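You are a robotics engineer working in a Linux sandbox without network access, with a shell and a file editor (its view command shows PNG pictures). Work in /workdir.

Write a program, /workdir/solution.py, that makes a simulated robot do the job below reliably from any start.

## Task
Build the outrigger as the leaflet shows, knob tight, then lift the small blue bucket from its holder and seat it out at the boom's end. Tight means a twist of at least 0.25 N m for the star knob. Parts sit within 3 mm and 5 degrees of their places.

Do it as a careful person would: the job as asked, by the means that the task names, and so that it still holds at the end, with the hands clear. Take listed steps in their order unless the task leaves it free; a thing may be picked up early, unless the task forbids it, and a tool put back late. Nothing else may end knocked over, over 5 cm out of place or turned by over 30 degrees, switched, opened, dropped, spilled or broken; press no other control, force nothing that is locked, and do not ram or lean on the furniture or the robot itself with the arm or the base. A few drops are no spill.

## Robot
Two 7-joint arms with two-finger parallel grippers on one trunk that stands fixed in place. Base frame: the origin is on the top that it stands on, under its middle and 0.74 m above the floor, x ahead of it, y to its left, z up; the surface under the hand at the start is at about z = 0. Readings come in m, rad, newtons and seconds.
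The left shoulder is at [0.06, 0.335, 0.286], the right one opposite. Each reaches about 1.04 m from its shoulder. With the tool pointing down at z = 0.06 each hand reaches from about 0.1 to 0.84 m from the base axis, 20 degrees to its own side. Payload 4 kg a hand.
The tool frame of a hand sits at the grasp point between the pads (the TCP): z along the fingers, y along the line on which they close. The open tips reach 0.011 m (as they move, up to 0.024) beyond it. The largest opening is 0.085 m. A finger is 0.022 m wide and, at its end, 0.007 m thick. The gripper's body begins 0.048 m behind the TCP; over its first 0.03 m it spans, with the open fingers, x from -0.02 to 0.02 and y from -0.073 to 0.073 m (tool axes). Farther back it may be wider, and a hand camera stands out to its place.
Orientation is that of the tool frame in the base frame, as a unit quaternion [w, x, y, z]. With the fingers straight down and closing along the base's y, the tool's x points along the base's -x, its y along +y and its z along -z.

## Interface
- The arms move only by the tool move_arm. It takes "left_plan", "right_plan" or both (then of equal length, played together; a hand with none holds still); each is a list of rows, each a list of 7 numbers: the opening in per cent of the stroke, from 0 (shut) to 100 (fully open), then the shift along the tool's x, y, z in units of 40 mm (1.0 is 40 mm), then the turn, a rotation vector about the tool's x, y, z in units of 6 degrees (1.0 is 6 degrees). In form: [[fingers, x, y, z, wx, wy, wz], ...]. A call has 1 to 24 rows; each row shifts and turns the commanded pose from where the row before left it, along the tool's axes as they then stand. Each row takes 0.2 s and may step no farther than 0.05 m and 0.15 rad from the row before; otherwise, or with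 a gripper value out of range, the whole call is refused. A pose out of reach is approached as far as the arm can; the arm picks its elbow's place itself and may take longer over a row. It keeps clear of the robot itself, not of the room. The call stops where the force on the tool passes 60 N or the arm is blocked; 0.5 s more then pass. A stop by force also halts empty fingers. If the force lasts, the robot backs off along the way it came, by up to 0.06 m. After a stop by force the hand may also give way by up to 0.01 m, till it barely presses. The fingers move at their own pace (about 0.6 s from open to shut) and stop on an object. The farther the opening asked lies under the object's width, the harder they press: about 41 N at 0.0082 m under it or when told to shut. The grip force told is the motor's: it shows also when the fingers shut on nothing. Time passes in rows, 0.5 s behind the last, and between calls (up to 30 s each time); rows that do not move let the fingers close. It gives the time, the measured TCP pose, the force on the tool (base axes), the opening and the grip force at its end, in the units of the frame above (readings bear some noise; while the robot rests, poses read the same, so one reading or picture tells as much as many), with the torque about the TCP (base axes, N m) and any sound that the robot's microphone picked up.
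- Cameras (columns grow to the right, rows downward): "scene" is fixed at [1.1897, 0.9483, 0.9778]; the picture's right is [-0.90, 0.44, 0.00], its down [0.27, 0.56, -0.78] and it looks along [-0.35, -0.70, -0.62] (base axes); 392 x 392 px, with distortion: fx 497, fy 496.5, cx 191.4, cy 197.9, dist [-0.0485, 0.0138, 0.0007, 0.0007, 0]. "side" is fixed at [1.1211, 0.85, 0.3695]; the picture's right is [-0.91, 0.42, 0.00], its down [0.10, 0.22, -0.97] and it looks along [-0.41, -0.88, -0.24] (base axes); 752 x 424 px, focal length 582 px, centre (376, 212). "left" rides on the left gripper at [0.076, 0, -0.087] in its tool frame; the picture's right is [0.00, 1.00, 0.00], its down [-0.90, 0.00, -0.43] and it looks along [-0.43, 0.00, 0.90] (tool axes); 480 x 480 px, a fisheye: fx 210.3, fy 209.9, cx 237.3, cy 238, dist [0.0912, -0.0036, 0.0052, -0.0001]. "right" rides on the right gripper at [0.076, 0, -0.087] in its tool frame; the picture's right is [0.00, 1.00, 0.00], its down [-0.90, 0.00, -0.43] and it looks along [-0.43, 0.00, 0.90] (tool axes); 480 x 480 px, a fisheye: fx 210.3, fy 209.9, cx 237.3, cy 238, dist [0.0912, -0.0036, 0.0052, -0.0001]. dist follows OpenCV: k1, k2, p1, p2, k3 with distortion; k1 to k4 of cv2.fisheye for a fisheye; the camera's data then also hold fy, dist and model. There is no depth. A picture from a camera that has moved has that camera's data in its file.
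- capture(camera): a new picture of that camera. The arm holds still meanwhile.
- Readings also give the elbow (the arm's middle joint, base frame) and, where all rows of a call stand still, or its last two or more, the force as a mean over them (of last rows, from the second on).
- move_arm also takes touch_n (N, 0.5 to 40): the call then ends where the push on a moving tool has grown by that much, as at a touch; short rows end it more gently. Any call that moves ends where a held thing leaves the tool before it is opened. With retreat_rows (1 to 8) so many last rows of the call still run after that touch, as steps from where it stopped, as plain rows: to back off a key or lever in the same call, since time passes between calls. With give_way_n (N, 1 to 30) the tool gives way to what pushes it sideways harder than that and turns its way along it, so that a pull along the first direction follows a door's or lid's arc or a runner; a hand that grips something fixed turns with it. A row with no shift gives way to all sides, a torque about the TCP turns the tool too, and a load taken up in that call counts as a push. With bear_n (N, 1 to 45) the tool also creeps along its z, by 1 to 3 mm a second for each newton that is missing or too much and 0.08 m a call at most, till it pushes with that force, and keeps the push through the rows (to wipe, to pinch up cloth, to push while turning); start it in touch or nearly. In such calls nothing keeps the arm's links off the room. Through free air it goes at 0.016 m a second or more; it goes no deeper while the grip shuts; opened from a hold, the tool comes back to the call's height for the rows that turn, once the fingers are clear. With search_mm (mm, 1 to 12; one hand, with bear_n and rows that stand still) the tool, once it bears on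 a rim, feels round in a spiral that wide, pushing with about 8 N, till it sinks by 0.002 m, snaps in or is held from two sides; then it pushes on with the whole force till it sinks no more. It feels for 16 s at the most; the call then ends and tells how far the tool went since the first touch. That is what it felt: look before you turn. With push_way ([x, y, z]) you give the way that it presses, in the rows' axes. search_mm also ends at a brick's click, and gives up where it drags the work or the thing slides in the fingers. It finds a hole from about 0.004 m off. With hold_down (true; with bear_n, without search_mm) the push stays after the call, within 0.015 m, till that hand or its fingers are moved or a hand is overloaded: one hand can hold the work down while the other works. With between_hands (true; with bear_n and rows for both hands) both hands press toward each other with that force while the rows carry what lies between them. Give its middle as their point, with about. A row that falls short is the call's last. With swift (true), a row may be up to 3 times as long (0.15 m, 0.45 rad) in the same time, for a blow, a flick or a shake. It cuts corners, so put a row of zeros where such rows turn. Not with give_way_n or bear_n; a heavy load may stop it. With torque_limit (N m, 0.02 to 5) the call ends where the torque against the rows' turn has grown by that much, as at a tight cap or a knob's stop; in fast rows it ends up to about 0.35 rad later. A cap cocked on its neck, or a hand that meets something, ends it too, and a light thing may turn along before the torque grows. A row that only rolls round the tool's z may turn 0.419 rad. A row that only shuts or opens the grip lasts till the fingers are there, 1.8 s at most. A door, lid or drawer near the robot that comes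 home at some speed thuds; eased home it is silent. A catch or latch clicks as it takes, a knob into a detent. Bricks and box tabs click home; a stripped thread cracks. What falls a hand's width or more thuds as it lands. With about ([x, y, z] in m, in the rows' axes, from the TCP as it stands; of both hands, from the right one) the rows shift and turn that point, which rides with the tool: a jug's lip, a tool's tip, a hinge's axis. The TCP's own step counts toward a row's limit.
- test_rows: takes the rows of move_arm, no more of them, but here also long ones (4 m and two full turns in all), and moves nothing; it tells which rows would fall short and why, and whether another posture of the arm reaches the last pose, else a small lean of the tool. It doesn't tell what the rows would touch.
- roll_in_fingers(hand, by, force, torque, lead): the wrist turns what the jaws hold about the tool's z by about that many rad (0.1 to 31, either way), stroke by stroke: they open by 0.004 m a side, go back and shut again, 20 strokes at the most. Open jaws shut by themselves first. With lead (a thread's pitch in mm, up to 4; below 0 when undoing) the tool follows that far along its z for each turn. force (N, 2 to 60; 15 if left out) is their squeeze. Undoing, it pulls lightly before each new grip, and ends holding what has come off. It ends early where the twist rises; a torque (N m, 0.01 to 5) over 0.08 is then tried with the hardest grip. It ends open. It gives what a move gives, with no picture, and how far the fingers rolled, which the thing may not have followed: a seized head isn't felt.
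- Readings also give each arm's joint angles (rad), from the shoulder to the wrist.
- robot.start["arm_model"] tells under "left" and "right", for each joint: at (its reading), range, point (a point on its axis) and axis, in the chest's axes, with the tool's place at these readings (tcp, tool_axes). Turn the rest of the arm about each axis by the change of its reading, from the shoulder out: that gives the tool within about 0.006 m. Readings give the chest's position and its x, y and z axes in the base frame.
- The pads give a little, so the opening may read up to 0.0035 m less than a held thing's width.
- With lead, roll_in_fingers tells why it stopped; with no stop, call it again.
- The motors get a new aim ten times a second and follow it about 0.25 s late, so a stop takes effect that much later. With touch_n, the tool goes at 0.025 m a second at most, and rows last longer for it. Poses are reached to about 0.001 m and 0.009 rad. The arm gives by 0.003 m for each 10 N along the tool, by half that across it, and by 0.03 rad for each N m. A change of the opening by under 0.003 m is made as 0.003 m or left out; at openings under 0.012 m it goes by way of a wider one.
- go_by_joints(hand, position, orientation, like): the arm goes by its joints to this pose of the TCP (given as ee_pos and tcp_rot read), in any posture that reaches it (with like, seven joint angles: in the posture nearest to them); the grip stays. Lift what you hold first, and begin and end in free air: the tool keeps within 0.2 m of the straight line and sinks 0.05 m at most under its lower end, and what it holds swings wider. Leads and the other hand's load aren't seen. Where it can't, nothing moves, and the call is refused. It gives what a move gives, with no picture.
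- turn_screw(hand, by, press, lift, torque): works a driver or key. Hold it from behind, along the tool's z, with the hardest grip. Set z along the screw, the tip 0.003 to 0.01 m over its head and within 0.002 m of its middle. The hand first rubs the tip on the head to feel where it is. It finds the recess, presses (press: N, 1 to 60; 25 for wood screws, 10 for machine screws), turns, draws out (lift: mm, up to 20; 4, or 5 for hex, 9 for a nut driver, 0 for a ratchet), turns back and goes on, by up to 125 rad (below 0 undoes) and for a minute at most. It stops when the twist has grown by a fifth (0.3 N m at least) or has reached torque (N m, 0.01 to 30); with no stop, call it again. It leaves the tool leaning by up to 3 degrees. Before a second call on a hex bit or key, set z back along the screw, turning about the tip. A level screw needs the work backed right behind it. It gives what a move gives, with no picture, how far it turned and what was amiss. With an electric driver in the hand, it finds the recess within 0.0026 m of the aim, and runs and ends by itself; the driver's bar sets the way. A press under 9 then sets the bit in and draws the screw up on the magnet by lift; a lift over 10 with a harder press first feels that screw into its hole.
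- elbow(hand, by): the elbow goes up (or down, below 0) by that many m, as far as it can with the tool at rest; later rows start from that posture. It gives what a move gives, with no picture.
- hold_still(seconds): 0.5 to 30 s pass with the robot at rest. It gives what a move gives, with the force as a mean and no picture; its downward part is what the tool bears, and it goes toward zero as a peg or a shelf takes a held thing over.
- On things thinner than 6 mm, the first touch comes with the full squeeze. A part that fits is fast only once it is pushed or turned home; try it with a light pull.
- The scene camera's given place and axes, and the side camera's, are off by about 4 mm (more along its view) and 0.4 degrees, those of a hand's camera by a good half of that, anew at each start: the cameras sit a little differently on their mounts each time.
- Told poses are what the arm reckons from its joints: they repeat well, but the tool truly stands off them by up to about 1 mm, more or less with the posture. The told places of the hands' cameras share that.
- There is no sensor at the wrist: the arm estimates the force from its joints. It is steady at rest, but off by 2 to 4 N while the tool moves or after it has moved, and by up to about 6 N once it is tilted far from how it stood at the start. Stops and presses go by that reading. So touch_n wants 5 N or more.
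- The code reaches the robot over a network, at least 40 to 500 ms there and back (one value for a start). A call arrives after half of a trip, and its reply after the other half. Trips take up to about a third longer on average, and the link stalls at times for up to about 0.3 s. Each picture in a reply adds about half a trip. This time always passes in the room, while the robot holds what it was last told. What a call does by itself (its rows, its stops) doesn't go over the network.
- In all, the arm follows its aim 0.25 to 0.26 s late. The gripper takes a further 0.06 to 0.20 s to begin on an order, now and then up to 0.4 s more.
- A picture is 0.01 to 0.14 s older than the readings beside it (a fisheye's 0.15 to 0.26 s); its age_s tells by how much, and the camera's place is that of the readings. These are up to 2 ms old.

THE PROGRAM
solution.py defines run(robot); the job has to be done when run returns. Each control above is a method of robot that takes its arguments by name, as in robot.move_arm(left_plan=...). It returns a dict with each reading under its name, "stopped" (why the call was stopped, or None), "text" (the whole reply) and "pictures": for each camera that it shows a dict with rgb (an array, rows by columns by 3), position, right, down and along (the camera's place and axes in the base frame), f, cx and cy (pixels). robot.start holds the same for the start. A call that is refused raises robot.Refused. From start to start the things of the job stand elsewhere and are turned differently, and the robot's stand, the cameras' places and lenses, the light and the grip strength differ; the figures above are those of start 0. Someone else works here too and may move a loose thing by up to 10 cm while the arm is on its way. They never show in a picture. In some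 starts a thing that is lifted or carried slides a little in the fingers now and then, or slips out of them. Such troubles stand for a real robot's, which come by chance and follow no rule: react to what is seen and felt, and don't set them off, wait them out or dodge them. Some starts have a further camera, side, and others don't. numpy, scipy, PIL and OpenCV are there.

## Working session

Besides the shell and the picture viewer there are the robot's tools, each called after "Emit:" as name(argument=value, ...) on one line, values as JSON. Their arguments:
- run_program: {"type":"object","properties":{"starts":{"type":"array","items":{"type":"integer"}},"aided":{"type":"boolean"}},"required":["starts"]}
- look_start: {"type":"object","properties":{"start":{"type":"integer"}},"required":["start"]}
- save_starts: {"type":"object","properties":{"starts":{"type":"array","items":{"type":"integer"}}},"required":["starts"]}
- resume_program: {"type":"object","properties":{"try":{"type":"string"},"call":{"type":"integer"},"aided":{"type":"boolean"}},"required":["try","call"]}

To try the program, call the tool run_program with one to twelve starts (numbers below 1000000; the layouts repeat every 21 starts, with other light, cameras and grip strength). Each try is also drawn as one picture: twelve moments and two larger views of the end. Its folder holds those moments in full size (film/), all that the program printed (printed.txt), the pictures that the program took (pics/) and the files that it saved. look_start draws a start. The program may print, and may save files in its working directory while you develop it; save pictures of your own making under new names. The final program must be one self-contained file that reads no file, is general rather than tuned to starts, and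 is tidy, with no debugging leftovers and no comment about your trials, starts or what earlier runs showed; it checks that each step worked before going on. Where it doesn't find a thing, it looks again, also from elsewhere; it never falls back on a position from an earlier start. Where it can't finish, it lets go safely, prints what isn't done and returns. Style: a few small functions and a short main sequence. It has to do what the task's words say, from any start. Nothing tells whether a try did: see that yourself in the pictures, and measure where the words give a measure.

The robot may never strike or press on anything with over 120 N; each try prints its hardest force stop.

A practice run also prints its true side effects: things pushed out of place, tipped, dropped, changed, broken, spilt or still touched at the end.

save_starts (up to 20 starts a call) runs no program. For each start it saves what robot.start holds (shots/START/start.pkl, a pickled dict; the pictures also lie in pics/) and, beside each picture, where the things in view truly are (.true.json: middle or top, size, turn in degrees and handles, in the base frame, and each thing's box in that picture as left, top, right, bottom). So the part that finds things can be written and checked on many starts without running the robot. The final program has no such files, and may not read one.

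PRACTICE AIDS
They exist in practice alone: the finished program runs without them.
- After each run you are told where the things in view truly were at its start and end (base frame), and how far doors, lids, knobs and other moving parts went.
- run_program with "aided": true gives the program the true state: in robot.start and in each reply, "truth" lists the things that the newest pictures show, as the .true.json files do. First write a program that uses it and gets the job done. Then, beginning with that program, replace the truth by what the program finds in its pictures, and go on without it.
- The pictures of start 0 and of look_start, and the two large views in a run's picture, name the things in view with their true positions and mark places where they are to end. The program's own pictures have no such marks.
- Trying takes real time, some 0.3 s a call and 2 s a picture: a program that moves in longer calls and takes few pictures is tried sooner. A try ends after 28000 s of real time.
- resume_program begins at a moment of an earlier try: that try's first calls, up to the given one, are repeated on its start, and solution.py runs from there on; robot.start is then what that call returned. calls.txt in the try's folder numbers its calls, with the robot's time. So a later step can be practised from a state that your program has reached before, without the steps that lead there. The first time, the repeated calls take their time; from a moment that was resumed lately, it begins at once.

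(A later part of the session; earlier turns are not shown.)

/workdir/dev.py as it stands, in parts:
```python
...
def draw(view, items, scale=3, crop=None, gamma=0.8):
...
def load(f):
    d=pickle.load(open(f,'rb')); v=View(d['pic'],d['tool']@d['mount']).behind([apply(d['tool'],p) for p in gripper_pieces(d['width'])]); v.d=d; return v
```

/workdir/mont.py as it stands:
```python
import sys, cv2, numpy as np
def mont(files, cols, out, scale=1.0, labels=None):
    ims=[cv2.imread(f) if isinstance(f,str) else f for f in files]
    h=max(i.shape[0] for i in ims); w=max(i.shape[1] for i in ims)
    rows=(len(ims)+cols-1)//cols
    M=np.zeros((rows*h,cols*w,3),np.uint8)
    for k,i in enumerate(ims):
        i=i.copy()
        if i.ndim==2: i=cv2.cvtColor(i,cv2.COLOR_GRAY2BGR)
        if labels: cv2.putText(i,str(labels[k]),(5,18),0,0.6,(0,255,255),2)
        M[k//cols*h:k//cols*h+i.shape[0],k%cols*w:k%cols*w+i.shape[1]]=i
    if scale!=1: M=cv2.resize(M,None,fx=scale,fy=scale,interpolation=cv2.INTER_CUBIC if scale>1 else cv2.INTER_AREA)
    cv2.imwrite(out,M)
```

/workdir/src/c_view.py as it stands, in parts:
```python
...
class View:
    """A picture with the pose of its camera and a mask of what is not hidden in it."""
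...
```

View /workdir/v/a.png

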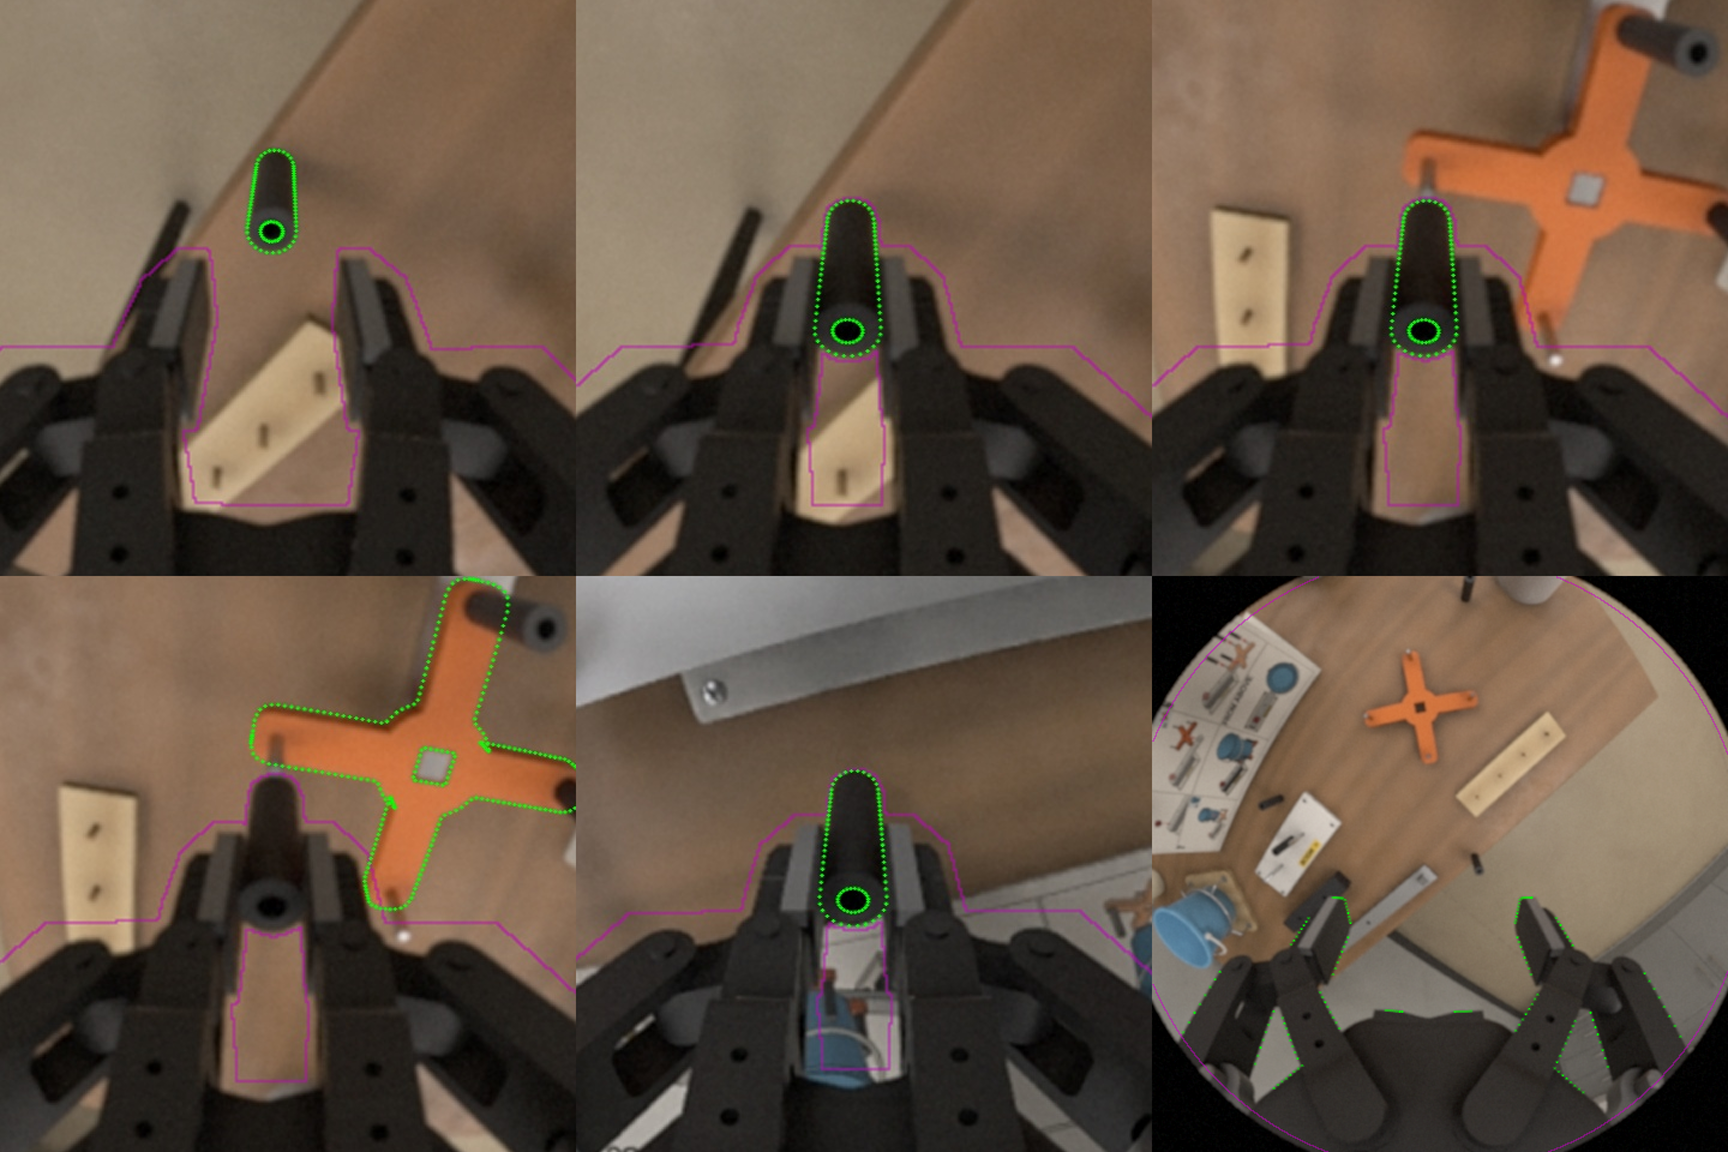

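```bash
cd /workdir && for d in runs/025_start*; do echo $d; grep -E "^hold" $d/log.txt | python3 -c "
import sys,re
o=[]
for l in sys.stdin:
    m=re.match(r'hold\[(\d+)\] (\w+) moved \[(.*)\] w (.*?)$',l.strip()); v=[float(x) for x in m[3].split()]
    if max(map(abs,v[:3]))>1.2 or max(map(abs,v[3:]))>1: o.append(f'{m[1]} {m[2]} {v} w{m[4]}')
print('   '+'\n   '.join(o))
"; done; grep -n -B8 -A3 "held thing left" runs/025_start8/log.txt | cut -c1-200; sed -n '/=== sleeve/,/TROUBLE/p' runs/025_start8/log.txt | cut -c1-220 | tail -48 | head -36
```

```text
runs/025_start1
   11 boom [-0.1, -0.0, -1.7, -0.1, -0.4, 0.0] w34.0
   23 cross [0.0, 0.3, -1.4, 0.0, -0.3, -0.5] w23.9
   33 sleeve [-1.3, 0.0, -1.6, 0.0, 0.1, -0.0] w16.0
   40 sleeve [-1.0, 0.1, -1.7, 0.1, 0.0, -0.0] w16.0
   45 sleeve [-4.0, -0.0, -1.8, -0.0, 2.7, 0.0] w15.3
runs/025_start3
   13 knob [2.4, -0.1, 4.8, -0.0, 0.4, -0.0] w39.9
   46 bucket [1.4, 3.2, -3.1, 1.2, 0.7, 0.1] w9.1
   48 bucket [1.3, 2.8, -3.2, 0.9, 0.6, 0.1] w10.1
   50 bucket [2.4, 2.2, -2.7, 1.0, 0.2, 0.1] w10.1
   52 bucket [2.5, 2.2, -3.6, 1.1, 0.2, 0.1] w10.1
   54 bucket [2.0, 2.5, -2.9, 1.3, 0.4, 0.1] w10.1
   56 bucket [2.4, 2.0, -3.2, 1.0, 0.2, 0.1] w8.8
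runs/025_start4
   28 sleeve [-0.6, 0.1, -1.6, -0.0, 0.3, 0.0] w15.6
   43 bucket [0.4, 3.8, -2.7, 1.0, 0.0, 0.1] w10.0
runs/025_start5
   
runs/025_start7
   7 sleeve [-0.6, 0.1, -1.3, -0.0, -0.4, 0.0] w16.1
   11 boom [-0.1, -1.4, -3.1, -1.5, 5.8, -1.3] w34.1
   12 boom [-2.0, -0.8, -5.6, -2.1, 10.2, -0.7] w34.1
   14 boom [-2.5, -1.1, -1.5, -0.9, 1.5, -0.0] w34.1
   16 boom [1.2, 1.1, 1.2, 0.9, -1.2, 0.7] w34.1
   19 boom [-0.2, -0.7, -0.5, -0.8, 2.1, -0.6] w34.1
   29 sleeve [-1.2, 0.3, -1.5, 0.2, -0.0, -0.0] w16.1
   58 bucket [1.7, 2.9, -3.3, 1.5, 0.6, 0.1] w9.6
runs/025_start8
   17 knob [1.1, 0.1, 1.3, 0.0, 0.1, -0.0] w40.1
   41 sleeve [-2.2, 0.2, 0.4, 0.2, 1.9, 0.0] w15.1
   43 sleeve [11.0, -0.1, 0.4, -0.1, -5.3, 0.0] w15.1
146-plan_step sleeve right cost 0.3 pick [ -5.76   0.64   0.06  -5.77 -10.01   0.  ] place [-29.88   0.42   0.13   4.98  -9.95  -0.05] [0.4s]
147-  #129 t503 move_arm {'right_plan': 18} p[ 749.5 -404.2  114.5] F[ 0.6 -0.7  0.5] w34.1  
148-refit[35] sleeve share 1.00 moved [ 1.   0.2 -0.   0.  -0.   0.2] at [ 515.  -164.9    1.1    0.    -0.1  -46.4]
149-  #131 t506 move_arm {'right_plan': 7} p[ 751.7 -405.1   89.2] F[ 0.  -1.1  0.6] w34.1  
150-  #132 t508 move_arm {'right_plan': 7, 'touch_n': 10} p[ 751.8 -405.7   64.4] F[0.  0.  1.1] w34.1  
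151-  #133 t511 move_arm {'right_plan': 4} p[ 751.8 -405.7   64.4] F[ 0.1 -0.1  1.2] w15.1  
152-  #134 t513 move_arm {'right_plan': 7} p[ 751.9 -405.3   84.2] F[ 1.3 -0.7  1. ] w15.1  
153-hold[36] sleeve moved [-0.4  0.3 -0.   0.2  0.4  0. ] w 15.1
154:  #136 t516 move_arm {'right_plan': 20} p[ 672.5 -473.3  135.3] F[-0.1 -0.5  0.9] w0.0 stopped in row 7 (right hand): the held thing left the tool 
155:fit_part TROUBLE stopped in row 7 (right hand): the held thing left the tool; the commanded pose is now the measured one
156-  #137 t518 move_arm {'right_plan': 4} p[ 672.5 -473.4  135.1] F[ 0.1 -0.5  0.6] w34.1  
157-  #138 t521 move_arm {'right_plan': 7} p[ 672.6 -472.9  160.3] F[ 1.3 -2.2 -0.2] w34.1  
158-  #139 t524 move_arm {'right_plan': 8} p[ 672.1 -473.5  190.8] F[ 1.3 -0.9  1.8] w34.1  
fit_part === sleeve DONE [204.3  73.1  69.7   0.   -0.  -70.2] [33.4s]
plan_step sleeve right cost 0.0 pick [-51.15   0.49   0.06   1.5    0.01  -0.  ] place [-36.99   0.38   0.13   2.08   0.04  -0.06] [0.8s]
  #114 t469 move_arm {'right_plan': 13} p[ 364.  -709.2  112.5] F[ 0.2 -2.6  0. ] w34.1  
refit[30] sleeve share 1.00 moved [ 0.   0.2 -0.1  0.   0.  -1.3] at [  26.  -103.3   -0.1    0.    -0.1  -46. ]
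  #116 t472 move_arm {'right_plan': 7} p[ 364.8 -707.1   87. ] F[ 0.6 -1.  -0.9] w34.1  
  #117 t474 move_arm {'right_plan': 7, 'touch_n': 10} p[ 364.7 -707.3   61.9] F[ 0.9 -1.1 -0.6] w34.1  
  #118 t477 move_arm {'right_plan': 4} p[ 364.8 -707.4   61.9] F[ 0.9 -1.  -0.5] w16.1  
  #119 t479 move_arm {'right_plan': 7} p[ 364.3 -707.3   82.3] F[ 1.5 -0.6  1. ] w16.1  
hold[31] sleeve moved [-0.   0.   0.1 -0.   0.1  0. ] w 16.1
  #121 t484 move_arm {'right_plan': 14} p[ 366.5 -560.7  190.8] F[ 2.2 -1.  -0.6] w16.1  
hold[32] sleeve moved [ 0.1  0.   0.2 -0.   0.   0. ] w 16.1
refit[33] cross share 0.77 moved [ 0.4  0.3 -0.1 -0.  -0.   0.1] at [204.8  -0.4  55.6  -0.   -0.   90.2]
  #123 t487 move_arm {'right_plan': 7} p[ 365.6 -561.   169.8] F[ 1.1 -1.5  0.9] w16.1  
  #124 t490 move_arm {'right_plan': 9, 'touch_n': 8} p[ 366.3 -561.6  131.6] F[ 0.5 -0.9  1.1] w16.1 stopped in row 5 (right hand): TOUCH 
  #125 t492 move_arm {'right_plan': 4} p[ 366.2 -560.7  131.6] F[ 0.6 -1.3  0.3] w34.1  
  #126 t494 move_arm {'right_plan': 7} p[ 365.4 -561.3  156.4] F[-0.1 -1.2  0.6] w34.1  
  #127 t497 move_arm {'right_plan': 8} p[ 366.2 -560.8  186.4] F[ 1.3 -1.6  0. ] w34.1  
refit[34] sleeve share 1.00 moved [ 0.5 -0.3  0.  -0.  -0.   0.4] at [130.4  -1.2  69.6   0.   -0.  -79.4]
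fit_part === sleeve DONE [130.4  -1.2  69.6   0.   -0.  -79.4] [30.1s]
plan_step sleeve right cost 0.3 pick [ -5.76   0.64   0.06  -5.77 -10.01   0.  ] place [-29.88   0.42   0.13   4.98  -9.95  -0.05] [0.4s]
  #129 t503 move_arm {'right_plan': 18} p[ 749.5 -404.2  114.5] F[ 0.6 -0.7  0.5] w34.1  
refit[35] sleeve share 1.00 moved [ 1.   0.2 -0.   0.  -0.   0.2] at [ 515.  -164.9    1.1    0.    -0.1  -46.4]
  #131 t506 move_arm {'right_plan': 7} p[ 751.7 -405.1   89.2] F[ 0.  -1.1  0.6] w34.1  
  #132 t508 move_arm {'right_plan': 7, 'touch_n': 10} p[ 751.8 -405.7   64.4] F[0.  0.  1.1] w34.1  
  #133 t511 move_arm {'right_plan': 4} p[ 751.8 -405.7   64.4] F[ 0.1 -0.1  1.2] w15.1  
  #134 t513 move_arm {'right_plan': 7} p[ 751.9 -405.3   84.2] F[ 1.3 -0.7  1. ] w15.1  
hold[36] sleeve moved [-0.4  0.3 -0.   0.2  0.4  0. ] w 15.1
  #136 t516 move_arm {'right_plan': 20} p[ 672.5 -473.3  135.3] F[-0.1 -0.5  0.9] w0.0 stopped in row 7 (right hand): the held thing left the tool 
fit_part TROUBLE stopped in row 7 (right hand): the held thing left the tool; the commanded pose is now the measured one
```

```bash
cd /workdir && grep -n -A34 "plan_step sleeve" runs/025_start8/log.txt | sed -n '/^1[7-9][0-9]\|^2[0-2][0-9]/p' | cut -c1-260 | tail -42;  echo; sed -n '/plan_step boom/,/=== boom/p' runs/025_start7/log.txt | grep -v "p\[.* 3[12][0-9]\.\?[0-9]*\]" | cut -c1-260 | head -50; grep -B8 -A8 "hold\[13\]" runs/025_start3/log.txt | cut -c1-200
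```

```text
178-hold[38] sleeve moved [ 0.3 -0.  -0.2 -0.1 -0.2  0. ] w 15.1
179-  #163 t592 move_arm {'right_plan': 17} p[ 471.6 -561.2  190.8] F[ 2.2 -1.6 -1.3] w15.1  
180-hold[39] sleeve moved [ 0.1  0.   0.1 -0.  -0.   0. ] w 15.1
181-refit[40] cross share 1.00 moved [ 0.4  0.5 -0.   0.   0.  -0.1] at [204.5  -0.4  55.7  -0.   -0.   90. ]
182-  #165 t596 move_arm {'right_plan': 7} p[ 470.3 -561.5  170.8] F[ 1.2 -2.   0.1] w15.1  
183-  #166 t599 move_arm {'right_plan': 9, 'touch_n': 8} p[ 472.  -563.   127.7] F[ 2.4 -2.7  1.4] w15.1 stopped in row 7 (right hand): TOUCH 
184-  #167 t602 move_arm {'right_plan': 9} p[ 471.3 -563.   180.8] F[ 1.  -1.8 -0.8] w15.1  
185-hold[41] sleeve moved [-2.2  0.2  0.4  0.2  1.9  0. ] w 15.1
186-refit[42] cross share 0.09 moved [-0.   5.1  0.  -0.   0.  -0.3] at [200.   -0.8  55.8  -0.   -0.   89.7]
187-  #169 t604 move_arm {'right_plan': 6} p[ 471.8 -560.8  170.8] F[ 0.  -0.4 -1.2] w15.1  
188-  #170 t607 move_arm {'right_plan': 9, 'touch_n': 8} p[ 472.5 -561.2  139.7] F[ 0.8 -1.5  0.8] w15.1 stopped in row 5 (right hand): TOUCH 
189-  #171 t617 move_arm {'right_plan': 4, 'bear_n': 10, 'search_mm': 4, 'push_way': [-0.02, 0.0, 1.0]} p[ 484.9 -569.8   88. ] F[ 4.4 -4.3  3.1] w15.1  ['the right tool went since the first touch: [0.012, -0.0081, -0.0479]']
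190-  #172 t620 move_arm {'right_plan': 8, 'touch_n': 8} p[ 484.1 -569.3  115.5] F[ 1.1 -2.1 -0.4] w15.1  
191-  #173 t623 move_arm {'right_plan': 10} p[ 484.1 -568.3  179.3] F[ 2.1 -2.2  0.5] w15.1  
192-hold[43] sleeve moved [11.  -0.1  0.4 -0.1 -5.3  0. ] w 15.1
193-refit[44] cross share 0.04 moved [ 0.4  2.3  0.  -0.   0.  -0.1] at [202.8  -0.5  55.8  -0.   -0.   90. ]
194-  #175 t626 move_arm {'right_plan': 7} p[ 466.2 -559.6  171.3] F[ 0.5 -1.3  1.1] w15.1  
195-  #176 t630 move_arm {'right_plan': 9, 'touch_n': 8} p[ 466.7 -559.5  117.6] F[ 0.3 -1.3 -0.1] w15.1  
196-  #177 t633 move_arm {'right_plan': 10} p[ 466.9 -559.3  180.8] F[ 1.6 -0.7  0. ] w15.1  
197-fit_part TROUBLE the sleeve did not go onto its seat
198-  #178 t637 move_arm {'right_plan': 17} p[ 708.9 -443.9  133.4] F[ 2.5 -1.7  1.2] w15.1  
199-  #179 t640 move_arm {'right_plan': 8, 'touch_n': 8} p[ 710.3 -444.5   92.4] F[ 1.1 -1.3 -0.2] w15.1  
200-  #180 t644 move_arm {'right_plan': 8, 'touch_n': 8} p[ 709.7 -444.    59.8] F[-1.2 -1.2  3. ] w15.1  
201-  #181 t646 move_arm {'right_plan': 4} p[ 710.1 -445.    57.5] F[ 0.4 -1.9 -0.1] w33.6  
202-  #182 t648 move_arm {'right_plan': 7} p[ 710.4 -445.    82.5] F[ 1.6 -1.   1. ] w33.6  
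203-  #183 t650 move_arm {'right_plan': 8} p[ 710.7 -444.6  112.6] F[0.7 0.5 1.5] w33.6  
214:plan_step sleeve right cost 0.6 pick [ -9.8    0.69   0.06  -0.81 -10.     0.  ] place [-29.88   0.42   0.13   4.98  -9.95  -0.05] [0.3s]
215-  #198 t696 move_arm {'left_plan': 13} p[435.3  69.4 331.1] F[ 0.6 -0.9  1.3] w85.2  
216-  #199 t700 move_arm {'left_plan': 12} p[360.  331.  341.4] F[ 0.9  0.1 -0.3] w85.2  
217-  #200 t704 move_arm {'right_plan': 13} p[ 580.1 -604.   193.5] F[ 1.3 -0.9  1.4] w33.6  
218-  #201 t707 move_arm {'right_plan': 12} p[ 792.2 -456.1  116.4] F[-0.3 -2.8  1.5] w33.6  
219-refit[45] sleeve share 1.00 moved [ 1.8 -0.3 -0.   0.   0.   0.1] at [ 508.5 -233.2    1.1    0.    -0.1  -45.5]
220-  #203 t710 move_arm {'right_plan': 7} p[ 795.5 -458.1   88.9] F[ 0.7 -1.4  1.2] w33.6  
221-  #204 t713 move_arm {'right_plan': 7, 'touch_n': 10} p[ 794.9 -458.    64.2] F[ 0.7 -1.2  0.7] w33.6  
222-  #205 t715 move_arm {'right_plan': 4} p[ 795.  -458.    64.3] F[ 0.8 -1.2  0.7] w15.6  
223-  #206 t717 move_arm {'right_plan': 7} p[ 794.7 -458.1   84.5] F[ 1.3 -1.2 -0.9] w15.6  
224-hold[46] sleeve moved [0.  0.1 0.1 0.1 0.1 0. ] w 15.6
225-  #208 t723 move_arm {'right_plan': 21} p[ 467.9 -558.3  192.5] F[0.7 0.4 0.1] w15.6  
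226-hold[47] sleeve moved [-0.   0.1 -0.   0.1 -0.   0. ] w 15.6
227-refit[48] cross share 0.08 moved [ 0.6  1.7 -0.  -0.   0.   0. ] at [203.4  -0.3  55.8  -0.   -0.   90.1]
228-  #210 t726 move_arm {'right_plan': 7} p[ 468.2 -560.   171.9] F[0. 0. 1.] w15.6  
229-  #211 t730 move_arm {'right_plan': 9, 'touch_n': 8} p[ 468.6 -560.3  119.6] F[ 1.3 -1.4  0.8] w15.6  

plan_step boom right cost 3.8 pick [  6.51   0.7    0.03 -96.21  15.01   5.02] place [  7.27   0.52   0.07 -97.41  14.94   4.94] [0.7s]
  #46 t124 move_arm {'left_plan': 24} p[341.5 432.5 338.2] F[ 1.1  0.1 -1.4] w34.1  
  #47 t128 move_arm {'right_plan': 13} p[ 615.7 -365.8  169.1] F[-1.6 -1.4  0.2] w51.6  
  #48 t132 move_arm {'right_plan': 12} p[ 781.2 -171.2   77.1] F[-2.  -2.7 -0.5] w51.6  
refit[10] boom share 0.97 moved [-0.3 -0.9 -0.5 -0.   0.  -0.1] at [  84.1 -177.5    0.2   -0.1   -0.1    0.3]
  #50 t135 move_arm {'right_plan': 7} p[ 780.7 -170.3   53.4] F[-0.7 -1.4 -1. ] w51.6  
  #51 t138 move_arm {'right_plan': 7, 'touch_n': 10} p[ 781.3 -171.2   27.2] F[-1.4 -1.6 -0.7] w51.6  
  #52 t140 move_arm {'right_plan': 4} p[ 781.  -171.2   27.3] F[-0.9 -1.4 -0.6] w34.3  
  #53 t142 move_arm {'right_plan': 7} p[ 781.1 -171.5   46.8] F[-2.  -0.9 -3.8] w34.1  
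hold[11] boom moved [-0.1 -1.4 -3.1 -1.5  5.8 -1.3] w 34.1
  #55 t147 move_arm {'right_plan': 15} p[ 603.6 -187.1  131.8] F[-0.7 -1.5 -4.6] w34.1  
hold[12] boom moved [-2.  -0.8 -5.6 -2.1 10.2 -0.7] w 34.1
refit[13] plate share 0.00 moved [ 0. -0.  0.  0. -0. -0.] at [ 0. -0.  0.  0. -0. -0.]
  #57 t151 move_arm {'right_plan': 10} p[ 604.9 -190.5  110.7] F[-2.3 -1.1 -5. ] w34.1  
  #58 t153 move_arm {'right_plan': 9, 'touch_n': 8} p[ 604.6 -189.8   89.5] F[ 0.6 -0.5 -1.8] w34.1 stopped in row 4 (right hand): TOUCH 
  #59 t158 move_arm {'right_plan': 4, 'bear_n': 10, 'search_mm': 4, 'push_way': [0.52, 0.02, 0.86]} p[ 604.9 -189.    82.4] F[-1.4 -1.6 -2.8] w34.1 stopped in row 4 (right hand): it sank and bears again, or is held from two sides ['the right tool went since th
  #60 t160 move_arm {'right_plan': 7, 'touch_n': 8} p[ 604.9 -189.    82.5] F[-1.5 -2.1 -3.5] w34.1 stopped in row 2 (right hand): TOUCH 
  #61 t177 move_arm {'right_plan': 4, 'bear_n': 10, 'search_mm': 4, 'push_way': [0.55, 0.0, 0.84]} p[ 604.1 -189.5   81.7] F[-1.7 -2.5  3.1] w34.1  ['the right tool went since the first touch: [-0.0007, -0.0004, -0.0004]']
  #62 t179 move_arm {'right_plan': 7, 'touch_n': 8} p[ 603.9 -189.6   81.7] F[-1.  -3.  -2.1] w34.1 stopped in row 2 (right hand): TOUCH 
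  #63 t196 move_arm {'right_plan': 4, 'bear_n': 10, 'search_mm': 4, 'push_way': [0.56, 0.0, 0.83]} p[ 603.4 -189.2   80.8] F[5.5 7.8 1.9] w34.1  ['the right tool went since the first touch: [-0.0007, -0.0001, -0.0005]']
  #64 t198 move_arm {'right_plan': 7, 'touch_n': 8} p[ 603.5 -189.1   80.9] F[ 0.4 -1.6 -2. ] w34.1 stopped in row 2 (right hand): TOUCH 
  #65 t200 move_arm {'right_plan': 8} p[ 603.  -189.8  117.2] F[-1.3 -2.2 -5.1] w34.1  
hold[14] boom moved [-2.5 -1.1 -1.5 -0.9  1.5 -0. ] w 34.1
refit[15] plate share 0.00 moved [ 0. -0.  0.  0. -0. -0.] at [ 0. -0.  0.  0. -0. -0.]
  #67 t203 move_arm {'right_plan': 6} p[ 603.8 -189.   111.1] F[-1.  -2.8 -3.9] w34.1  
  #68 t206 move_arm {'right_plan': 9, 'touch_n': 8} p[ 604.7 -189.    80.8] F[-0.2 -0.8 -2.3] w34.1 stopped in row 5 (right hand): TOUCH 
  #69 t224 move_arm {'right_plan': 4, 'bear_n': 10, 'search_mm': 4, 'push_way': [0.54, 0.0, 0.84]} p[ 604.6 -188.9   80.1] F[-1.2 11.8  2.6] w34.1  ['the right tool went since the first touch: [0.0001, 0.0, -0.0006]']
  #70 t225 move_arm {'right_plan': 7, 'touch_n': 8} p[ 604.2 -189.5   79.6] F[ 0.1 -1.  -3.4] w34.1 stopped in row 2 (right hand): TOUCH 
  #71 t243 move_arm {'right_plan': 4, 'bear_n': 10, 'search_mm': 4, 'push_way': [0.56, -0.0, 0.83]} p[ 603.9 -189.9   78.6] F[-2.   7.2  2.3] w34.1  ['the right tool went since the first touch: [-0.0009, -0.0006, -0.0007]']
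  #72 t244 move_arm {'right_plan': 7, 'touch_n': 8} p[ 603.7 -190.    78.6] F[-1.2 -1.2 -2.7] w34.1 stopped in row 2 (right hand): TOUCH 
  #73 t262 move_arm {'right_plan': 4, 'bear_n': 10, 'search_mm': 4, 'push_way': [0.59, 0.0, 0.81]} p[ 603.9 -189.5   77.9] F[ 0.9 -0.4  0.3] w34.1  ['the right tool went since the first touch: [0.0, 0.0003, -0.0004]']
  #74 t263 move_arm {'right_plan': 7, 'touch_n': 8} p[ 603.9 -189.8   77.8] F[ 2.4 -0.4 -2.1] w34.1 stopped in row 2 (right hand): TOUCH 
  #75 t266 move_arm {'right_plan': 8} p[ 602.7 -189.7  117.8] F[-1.3 -1.  -5.3] w34.1  
hold[16] boom moved [ 1.2  1.1  1.2  0.9 -1.2  0.7] w 34.1
refit[17] plate share 0.00 moved [ 0. -0.  0.  0. -0. -0.] at [ 0. -0.  0.  0. -0. -0.]
  #77 t270 move_arm {'right_plan': 8} p[ 604.7 -190.1  110.7] F[-1.5 -1.4 -4.1] w34.1  
  #78 t272 move_arm {'right_plan': 9, 'touch_n': 8} p[ 604.3 -188.7   78.6] F[0.5 0.7 0. ] w34.1 stopped in row 4 (right hand): TOUCH 
  #79 t279 move_arm {'right_plan': 4, 'bear_n': 10, 'search_mm': 4, 'push_way': [0.53, 0.01, 0.85]} p[ 604.8 -188.2   78.5] F[-1.2 -1.5  0.5] w34.1 stopped in row 4 (right hand): it sank and bears again, or is held from two sides ['the right tool went since th
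  #80 t281 move_arm {'right_plan': 7, 'touch_n': 8} p[ 604.8 -188.2   78.4] F[-0.5 -1.9 -0.3] w34.1 stopped in row 3 (right hand): TOUCH 
  #81 t298 move_arm {'right_plan': 4, 'bear_n': 10, 'search_mm': 4, 'push_way': [0.52, 0.0, 0.85]} p[ 603.8 -188.2   77.4] F[-2.2  4.4  6.2] w34.1  ['the right tool went since the first touch: [-0.001, 0.0, -0.0008]']
  #82 t300 move_arm {'right_plan': 7, 'touch_n': 8} p[ 603.7 -188.7   75.8] F[-0.2 -0.4 -5.5] w34.1 stopped in row 2 (right hand): TOUCH 
  #83 t318 move_arm {'right_plan': 4, 'bear_n': 10, 'search_mm': 4, 'push_way': [0.53, 0.0, 0.85]} p[ 603.8 -188.2   73.3] F[-1.2  0.   4.2] w34.1  ['the right tool went since the first touch: [-0.0004, 0.0004, -0.0016]']
  #84 t319 move_arm {'right_plan': 7, 'touch_n': 8} p[ 603.6 -188.2   73.2] F[ 0.2 -0.2 -1.5] w34.1 stopped in row 3 (right hand): TOUCH 
  #85 t322 move_arm {'right_plan': 9} p[ 602.  -189.6  118.3] F[-1.3 -2.4 -5.7] w34.1  
fit_part TROUBLE the boom did not go onto its seat
  #86 t326 move_arm {'right_plan': 18} p[ 781.5 -176.2   85.5] F[-1.4 -2.2 -4.8] w34.1  
  #87 t330 move_arm {'right_plan': 8, 'touch_n': 8} p[ 781.4 -175.1   45.6] F[-1.3 -0.9 -3.4] w34.1  
  #88 t332 move_arm {'right_plan': 7, 'touch_n': 8} p[ 781.  -175.    24.9] F[-0.4 -1.5 -1.2] w34.1  
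  #89 t334 move_arm {'right_plan': 4} p[ 781.5 -175.2   23.8] F[-0.4 -1.6  0.2] w52.1  
  #90 t336 move_arm {'right_plan': 7} p[ 781.5 -175.1   49. ] F[-1.  -1.7 -2.1] w52.1  
  #52 t117 elbow {'hand': 'right', 'by': 0.25} p[ 783.6 -511.1   77.5] F[ 0.8  0.1 -1.2] w57.7  ['right hand out of reach, approached as far as the arm can: row 1']
refit[11] knob share 0.93 moved [ 1.  -0.3  0.1  0.   0.  -0.4] at [-294.  -182.5    1.5    0.    -0.   -76.5]
  #54 t119 move_arm {'right_plan': 7} p[ 784.1 -512.    52.6] F[ 1.8 -0.2 -0.4] w57.7  
  #55 t122 move_arm {'right_plan': 7, 'touch_n': 10} p[ 784.1 -511.7   28.5] F[ 0.2  1.9 -0.1] w57.7  
  #56 t123 move_arm {'right_plan': 4} p[ 784.1 -511.7   28.6] F[0.2 1.8 0.2] w39.9  
  #57 t125 move_arm {'right_plan': 7} p[ 784.2 -511.8   48.2] F[ 1.1 -0.7 -3.2] w39.9  
hold[12] knob moved [ 0.7 -0.  -0.1 -0.   0.1  0. ] w 39.9
  #59 t130 move_arm {'right_plan': 20} p[ 600.2 -265.   130.3] F[-0.6 -0.5 -2.3] w39.9  
hold[13] knob moved [ 2.4 -0.1  4.8 -0.   0.4 -0. ] w 39.9
refit[14] plate share 0.91 moved [-0.1 -0.8 -0.2  0.  -0.   0.1] at [-0.1 -0.8 -0.2  0.  -0.   0.1]
  #61 t133 move_arm {'right_plan': 7} p[ 599.2 -264.9  106.3] F[-0.1  1.3  0.5] w39.9  
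  #62 t134 move_arm {'right_plan': 8, 'touch_n': 8} p[ 599.8 -265.   104.8] F[-0.2  2.1  0.8] w39.9 stopped in row 3 (right hand): TOUCH 
  #63 t138 move_arm {'right_plan': 4, 'bear_n': 10, 'search_mm': 4, 'push_way': [-0.19, 0.0, 0.98]} p[ 601.4 -265.    92.1] F[ 1.6 -1.9  0.7] w39.9 stopped in row 4 (right hand): it sank and bears aga
  #64 t139 move_arm {'right_plan': 7, 'touch_n': 8} p[ 601.4 -265.    92. ] F[ 0.9 -2.2  0.3] w39.9 stopped in row 2 (right hand): TOUCH 
  #65 t156 move_arm {'right_plan': 4, 'bear_n': 10, 'search_mm': 4, 'push_way': [-0.19, -0.0, 0.98]} p[ 601.5 -264.8   91.4] F[-10.3  -1.2  10.2] w39.9  ['the right tool went since the first touch: [0
  #66 t157 move_arm {'right_plan': 7, 'touch_n': 8} p[ 605.4 -264.4   82.3] F[ 3.4  0.2 -6. ] w39.5 stopped in row 4 (right hand): TOUCH 
  #67 t159 move_arm {'right_plan': 4} p[ 605.4 -264.4   82.2] F[ 0.2 -0.3 -1.8] w58.4  
```

```bash
cd /workdir && python3 - <<'EOF'
from dev import *
fs=[glob.glob(f'runs/025_start{s}/fit{k:02d}_*.jpg')[0] for s,k in ((8,41),(8,43),(7,11),(7,12),(3,13),(4,43))]
mont(fs,3,'v/a.png',.6)
EOF
```

```text
(no output)
```

View /workdir/v/a.png

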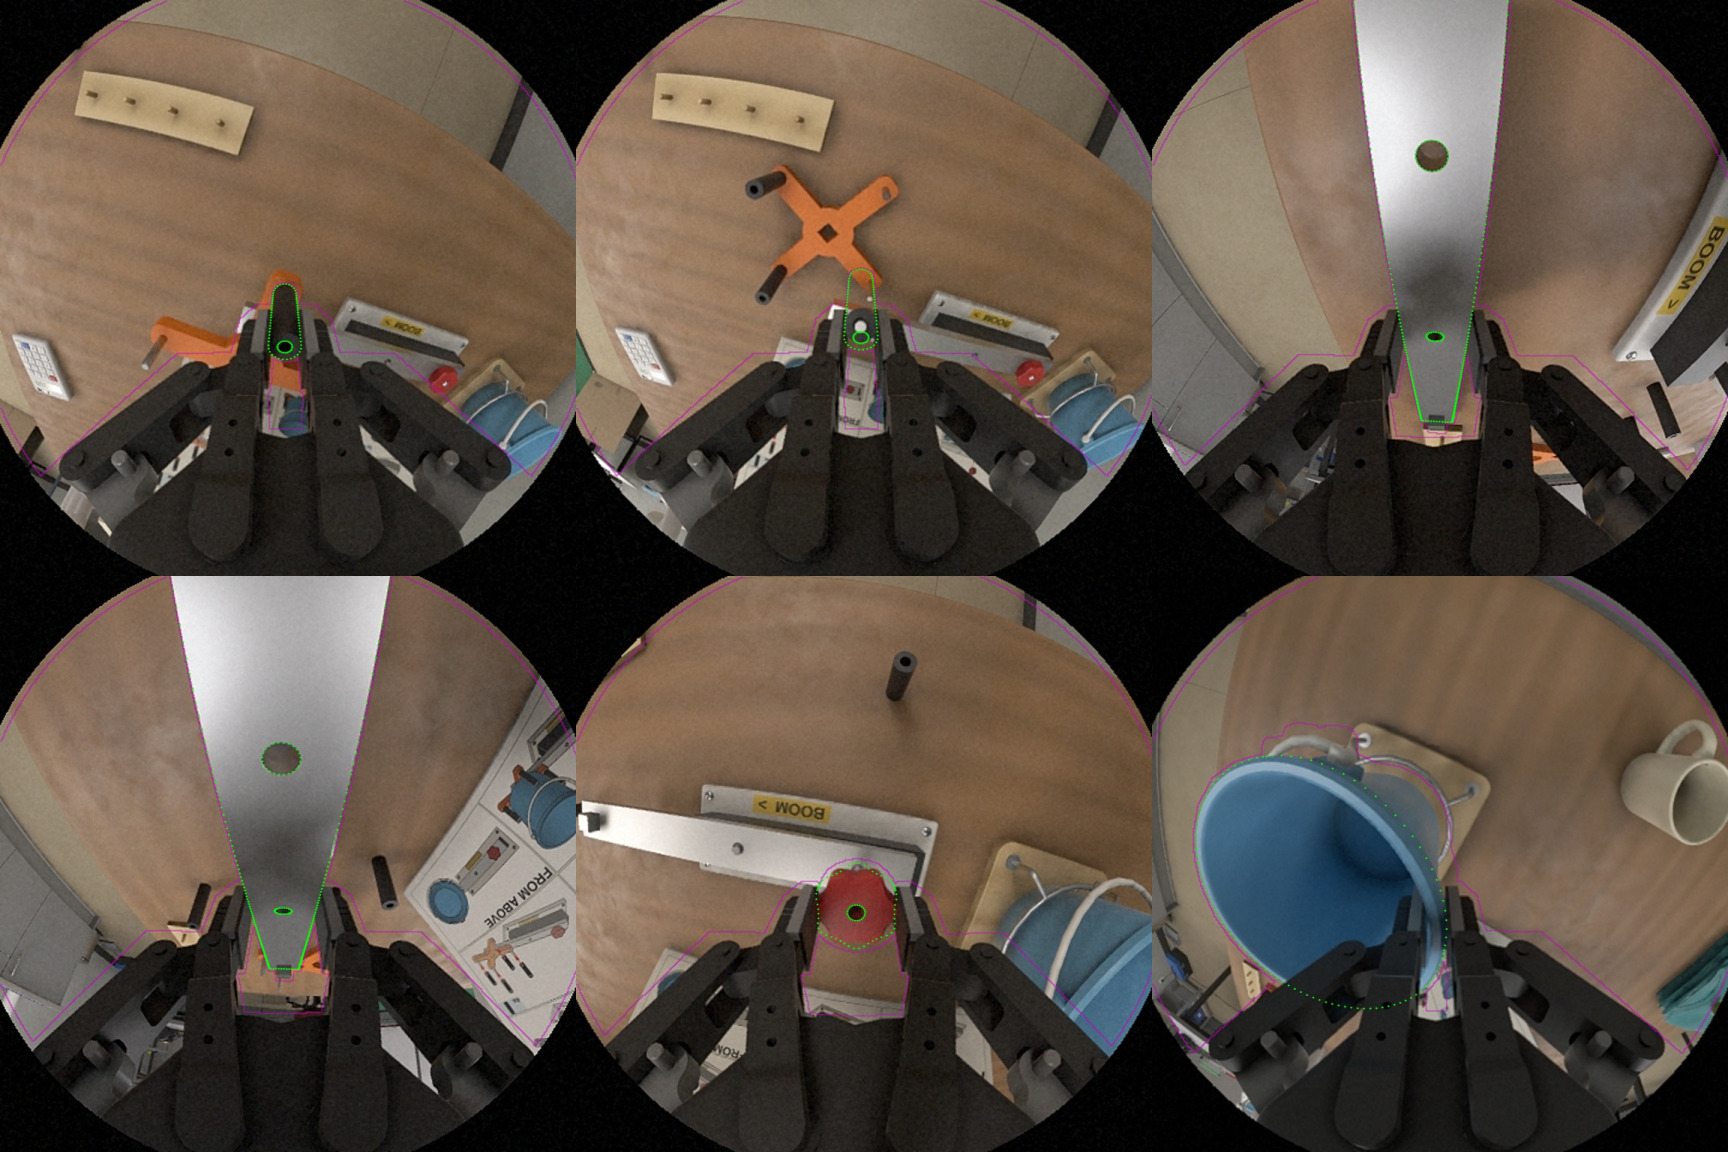

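```bash
cd /workdir && grep -h -E "plan_step boom|hold.* boom" runs/025_start*/log.txt | cut -c1-170; python3 - <<'EOF'
from dev import *
ims=[]
for s,k in ((3,12),(3,13),(8,16),(8,17),(1,16),(1,17)):
    pic,pose,tool,w,name,before,held=pickle.load(open(f'runs/025_start{s}/hold{k:02d}.pkl','rb'))
    ims.append(draw(View(pic,pose),[(name,tool@before)],4,(180,220,300,340)))
mont(ims,3,'v/a.png',1)
EOF
grep -A22 "plan_step bucket" runs/025_start3/log.txt | head -24 | cut -c1-200
```

```text
survey 5 views; plate [512.01 -81.36  -1.55   0.03   0.01 134.95]; plate* [0, 0, 0, 0]; leaflet [70, 240, 3, 1]; bucket [-280, 83, 16, -33]; holder [-280, 83, 2, -33]; st
plan_step boom left cost 0.3 pick [-24.68   0.68   0.03 -22.74  -0.02   0.03] place [-42.1    0.57   0.07  -2.95   0.02  -0.02] [0.8s]
hold[11] boom moved [-0.1 -0.  -1.7 -0.1 -0.4  0. ] w 34.0
hold[12] boom moved [-0.2 -0.  -0.5 -0.1 -0.   0. ] w 34.0
survey 5 views; plate [ 604.1  -218.92   -1.5    -0.      0.01   90.02]; plate* [0, 0, 0, 0]; leaflet [-34, 266, 2, -2]; bucket [-254, 47, 16, 0]; holder [-254, 47, 2, 0]
plan_step boom right cost 5.6 pick [  4.36   0.71   0.03  85.39 -10.    -7.01] place [  17.77    0.61    0.07 -107.75  -10.01   -7.01] [1.2s]
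hold[7] boom moved [ 0.5  0.4 -0.9  0.6  0.2 -0.4] w 34.3
hold[8] boom moved [-0.1  0.1 -1.   0.1  1.   0.1] w 34.3
survey 5 views; plate [511.87 -80.71  -2.16   0.01   0.02 134.92]; plate* [0, 0, 0, 0]; leaflet [66, 276, 4, -8]; bucket [-249, 50, 17, 3]; holder [-249, 50, 3, 3]; strip
plan_step boom right cost 0.7 pick [ 36.17   0.69   0.02 106.47   0.02  -0.02] place [ 33.24   0.51   0.07 -78.32  -0.    -0.02] [1.1s]
hold[7] boom moved [-0.1 -0.2 -0.3  0.1 -0.  -0.1] w 34.0
hold[8] boom moved [ 0.1  0.1 -0.1  0.1  0.   0. ] w 34.0
survey 5 views; plate [ 344.12 -229.72   -1.28    0.01    0.01   44.98]; plate* [0, 0, 0, 0]; leaflet [80, 231, 3, 1]; bucket [-236, -57, 16, -7]; holder [-236, -57, 2, -
survey 5 views; plate [ 344.   -229.44   -1.16    0.01    0.03   44.96]; plate* [0, 0, 0, 0]; leaflet [80, 231, 3, 1]; bucket [-236, -58, 16, -7]; holder [-236, -58, 2, -
plan_step boom right cost 0.8 pick [-3.42  0.42  0.02 51.54 -0.04 -0.01] place [22.41  0.34  0.07 22.55  0.03  0.02] [1.0s]
hold[8] boom moved [0.1 0.2 0.3 0.2 0.2 0.1] w 34.0
hold[9] boom moved [-0.1 -0.  -0.3 -0.2  0.1 -0. ] w 34.0
survey 5 views; plate [ 604.66 -220.83   -1.03    0.      0.09   89.88]; plate* [0, 0, 0, 0]; leaflet [-20, 266, 2, -8]; bucket [-274, -18, 15, 10]; holder [-274, -18, 1,
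plan_step boom right cost 3.8 pick [  6.51   0.7    0.03 -96.21  15.01   5.02] place [  7.27   0.52   0.07 -97.41  14.94   4.94] [0.7s]
hold[11] boom moved [-0.1 -1.4 -3.1 -1.5  5.8 -1.3] w 34.1
hold[12] boom moved [-2.  -0.8 -5.6 -2.1 10.2 -0.7] w 34.1
hold[14] boom moved [-2.5 -1.1 -1.5 -0.9  1.5 -0. ] w 34.1
hold[16] boom moved [ 1.2  1.1  1.2  0.9 -1.2  0.7] w 34.1
survey 5 views; plate [ 604.66 -220.83   -1.03    0.      0.09   89.88]; plate* [0, 0, 0, 0]; riser* [0, 0, 11, 0]; leaflet [-20, 266, 1, -8]; bucket [-274, -17, 15, 10];
plan_step boom right cost 4.2 pick [  6.33   0.71   0.03 -96.49  15.02   3.01] place [  7.09   0.53   0.07 -97.24  14.94   2.94] [0.7s]
hold[19] boom moved [-0.2 -0.7 -0.5 -0.8  2.1 -0.6] w 34.1
hold[20] boom moved [ 0.  -0.1 -0.4 -0.1  0.4 -0.1] w 34.1
survey 5 views; plate [ 273.05 -653.3    -0.06   -0.02    0.1    45.04]; plate* [0, 0, 0, 0]; leaflet [75, 206, 2, -2]; bucket [-265, 69, 14, -11]; holder [-265, 69, 0, -
plan_step boom right cost 0.4 pick [-57.69   0.57   0.03 -80.27  -0.01   0.01] place [-50.62   0.38   0.07 -84.33  -0.09  -0.02] [1.2s]
hold[11] boom moved [ 0.1  0.  -0.   0.3 -0.4  0.2] w 34.1
hold[12] boom moved [-0.   0.  -0.1  0.1  0.  -0. ] w 34.1
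plan_step bucket right cost 0.2 pick [-14.82   0.4    0.15  84.82   0.04  -8.47] place [39.54  0.56  0.2  30.48  0.01 -8.5 ] [0.3s]
  #175 t565 move_arm {'left_plan': 20} p[359.7 328.7 341.3] F[-0.9 -0.7 -0.5] w33.6  
  #176 t570 move_arm {'right_plan': 20} p[ 485.7 -446.8  195.5] F[-0.5 -0.4  0.5] w42.7  
refit[45] bucket share 0.92 moved [ 0.5  1.3 -0.1 -0.   0.   0.1] at [-253.6   48.5   15.7    0.     0.     0.1]
  #178 t572 move_arm {'right_plan': 7} p[ 484.6 -446.6  170.7] F[-0.1 -0.9 -1. ] w42.7  
  #179 t574 move_arm {'right_plan': 7, 'touch_n': 10} p[ 484.5 -446.6  145.7] F[-0.6  1.2 -2. ] w42.7  
  #180 t576 move_arm {'right_plan': 4} p[ 484.7 -447.   146.3] F[-0.1  0.1 -0.1] w9.1  
  #181 t578 move_arm {'right_plan': 10} p[ 484.7 -446.9  206. ] F[-0.1  0.4 -1.7] w9.1  
hold[46] bucket moved [ 1.4  3.2 -3.1  1.2  0.7  0.1] w 9.1
  #183 t582 move_arm {'right_plan': 15} p[ 572.7 -218.9  289.1] F[ 0.2  0.2 -1.7] w9.1  
  #184 t585 move_arm {'right_plan': 14} p[560.5 -69.2 290.3] F[ 1.4  0.8 -2.5] w9.1  ['right hand out of reach, approached as far as the arm can: row 7 (row 7: joint 1 at its end (1 is at the shoulder
fit_part TROUBLE the right arm fell short
  #185 t590 move_arm {'right_plan': 24} p[ 484.7 -449.7  206.8] F[-0.8 -0.2 -0.3] w9.1  
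  #186 t594 elbow {'hand': 'right', 'by': 0.25} p[ 484.8 -449.3  207.1] F[-1.5  0.4 -1.3] w9.1  ['right hand out of reach, approached as far as the arm can: row 1']
  #187 t597 move_arm {'right_plan': 8, 'touch_n': 8} p[ 485.3 -450.   167.5] F[-0.8 -0.2 -0.8] w9.1  
  #188 t599 move_arm {'right_plan': 8, 'touch_n': 8} p[ 484.5 -448.8  146. ] F[-0.7  0.4 -0.6] w9.1 stopped in row 4 (right hand): TOUCH 
  #189 t601 move_arm {'right_plan': 4} p[ 485.  -450.3  146.2] F[ 0.4  0.3 -2. ] w42.7  
  #190 t603 move_arm {'right_plan': 7} p[ 485.6 -450.1  170.6] F[ 0.  -0.8 -1.5] w42.7  
  #191 t605 move_arm {'right_plan': 8} p[ 485.5 -449.9  200.6] F[1.7 1.6 0. ] w42.7  
  #192 t610 move_arm {'right_plan': 22} p[ 616.  -425.7  317.5] F[ 0.3 -0.9 -0.9] w42.7  
  #194 t613 move_arm {'right_plan': 12} p[ 636.9 -195.3  318.9] F[-2.2  0.3 -1.1] w42.7  
  #196 t617 move_arm {'left_plan': 15} p[599.9  90.  318.4] F[-0.1  0.4 -0.8] w33.6  
  #198 t620 move_arm {'left_plan': 11} p[534.  269.8 318. ] F[-1.8  0.  -1.4] w33.6  
--
```

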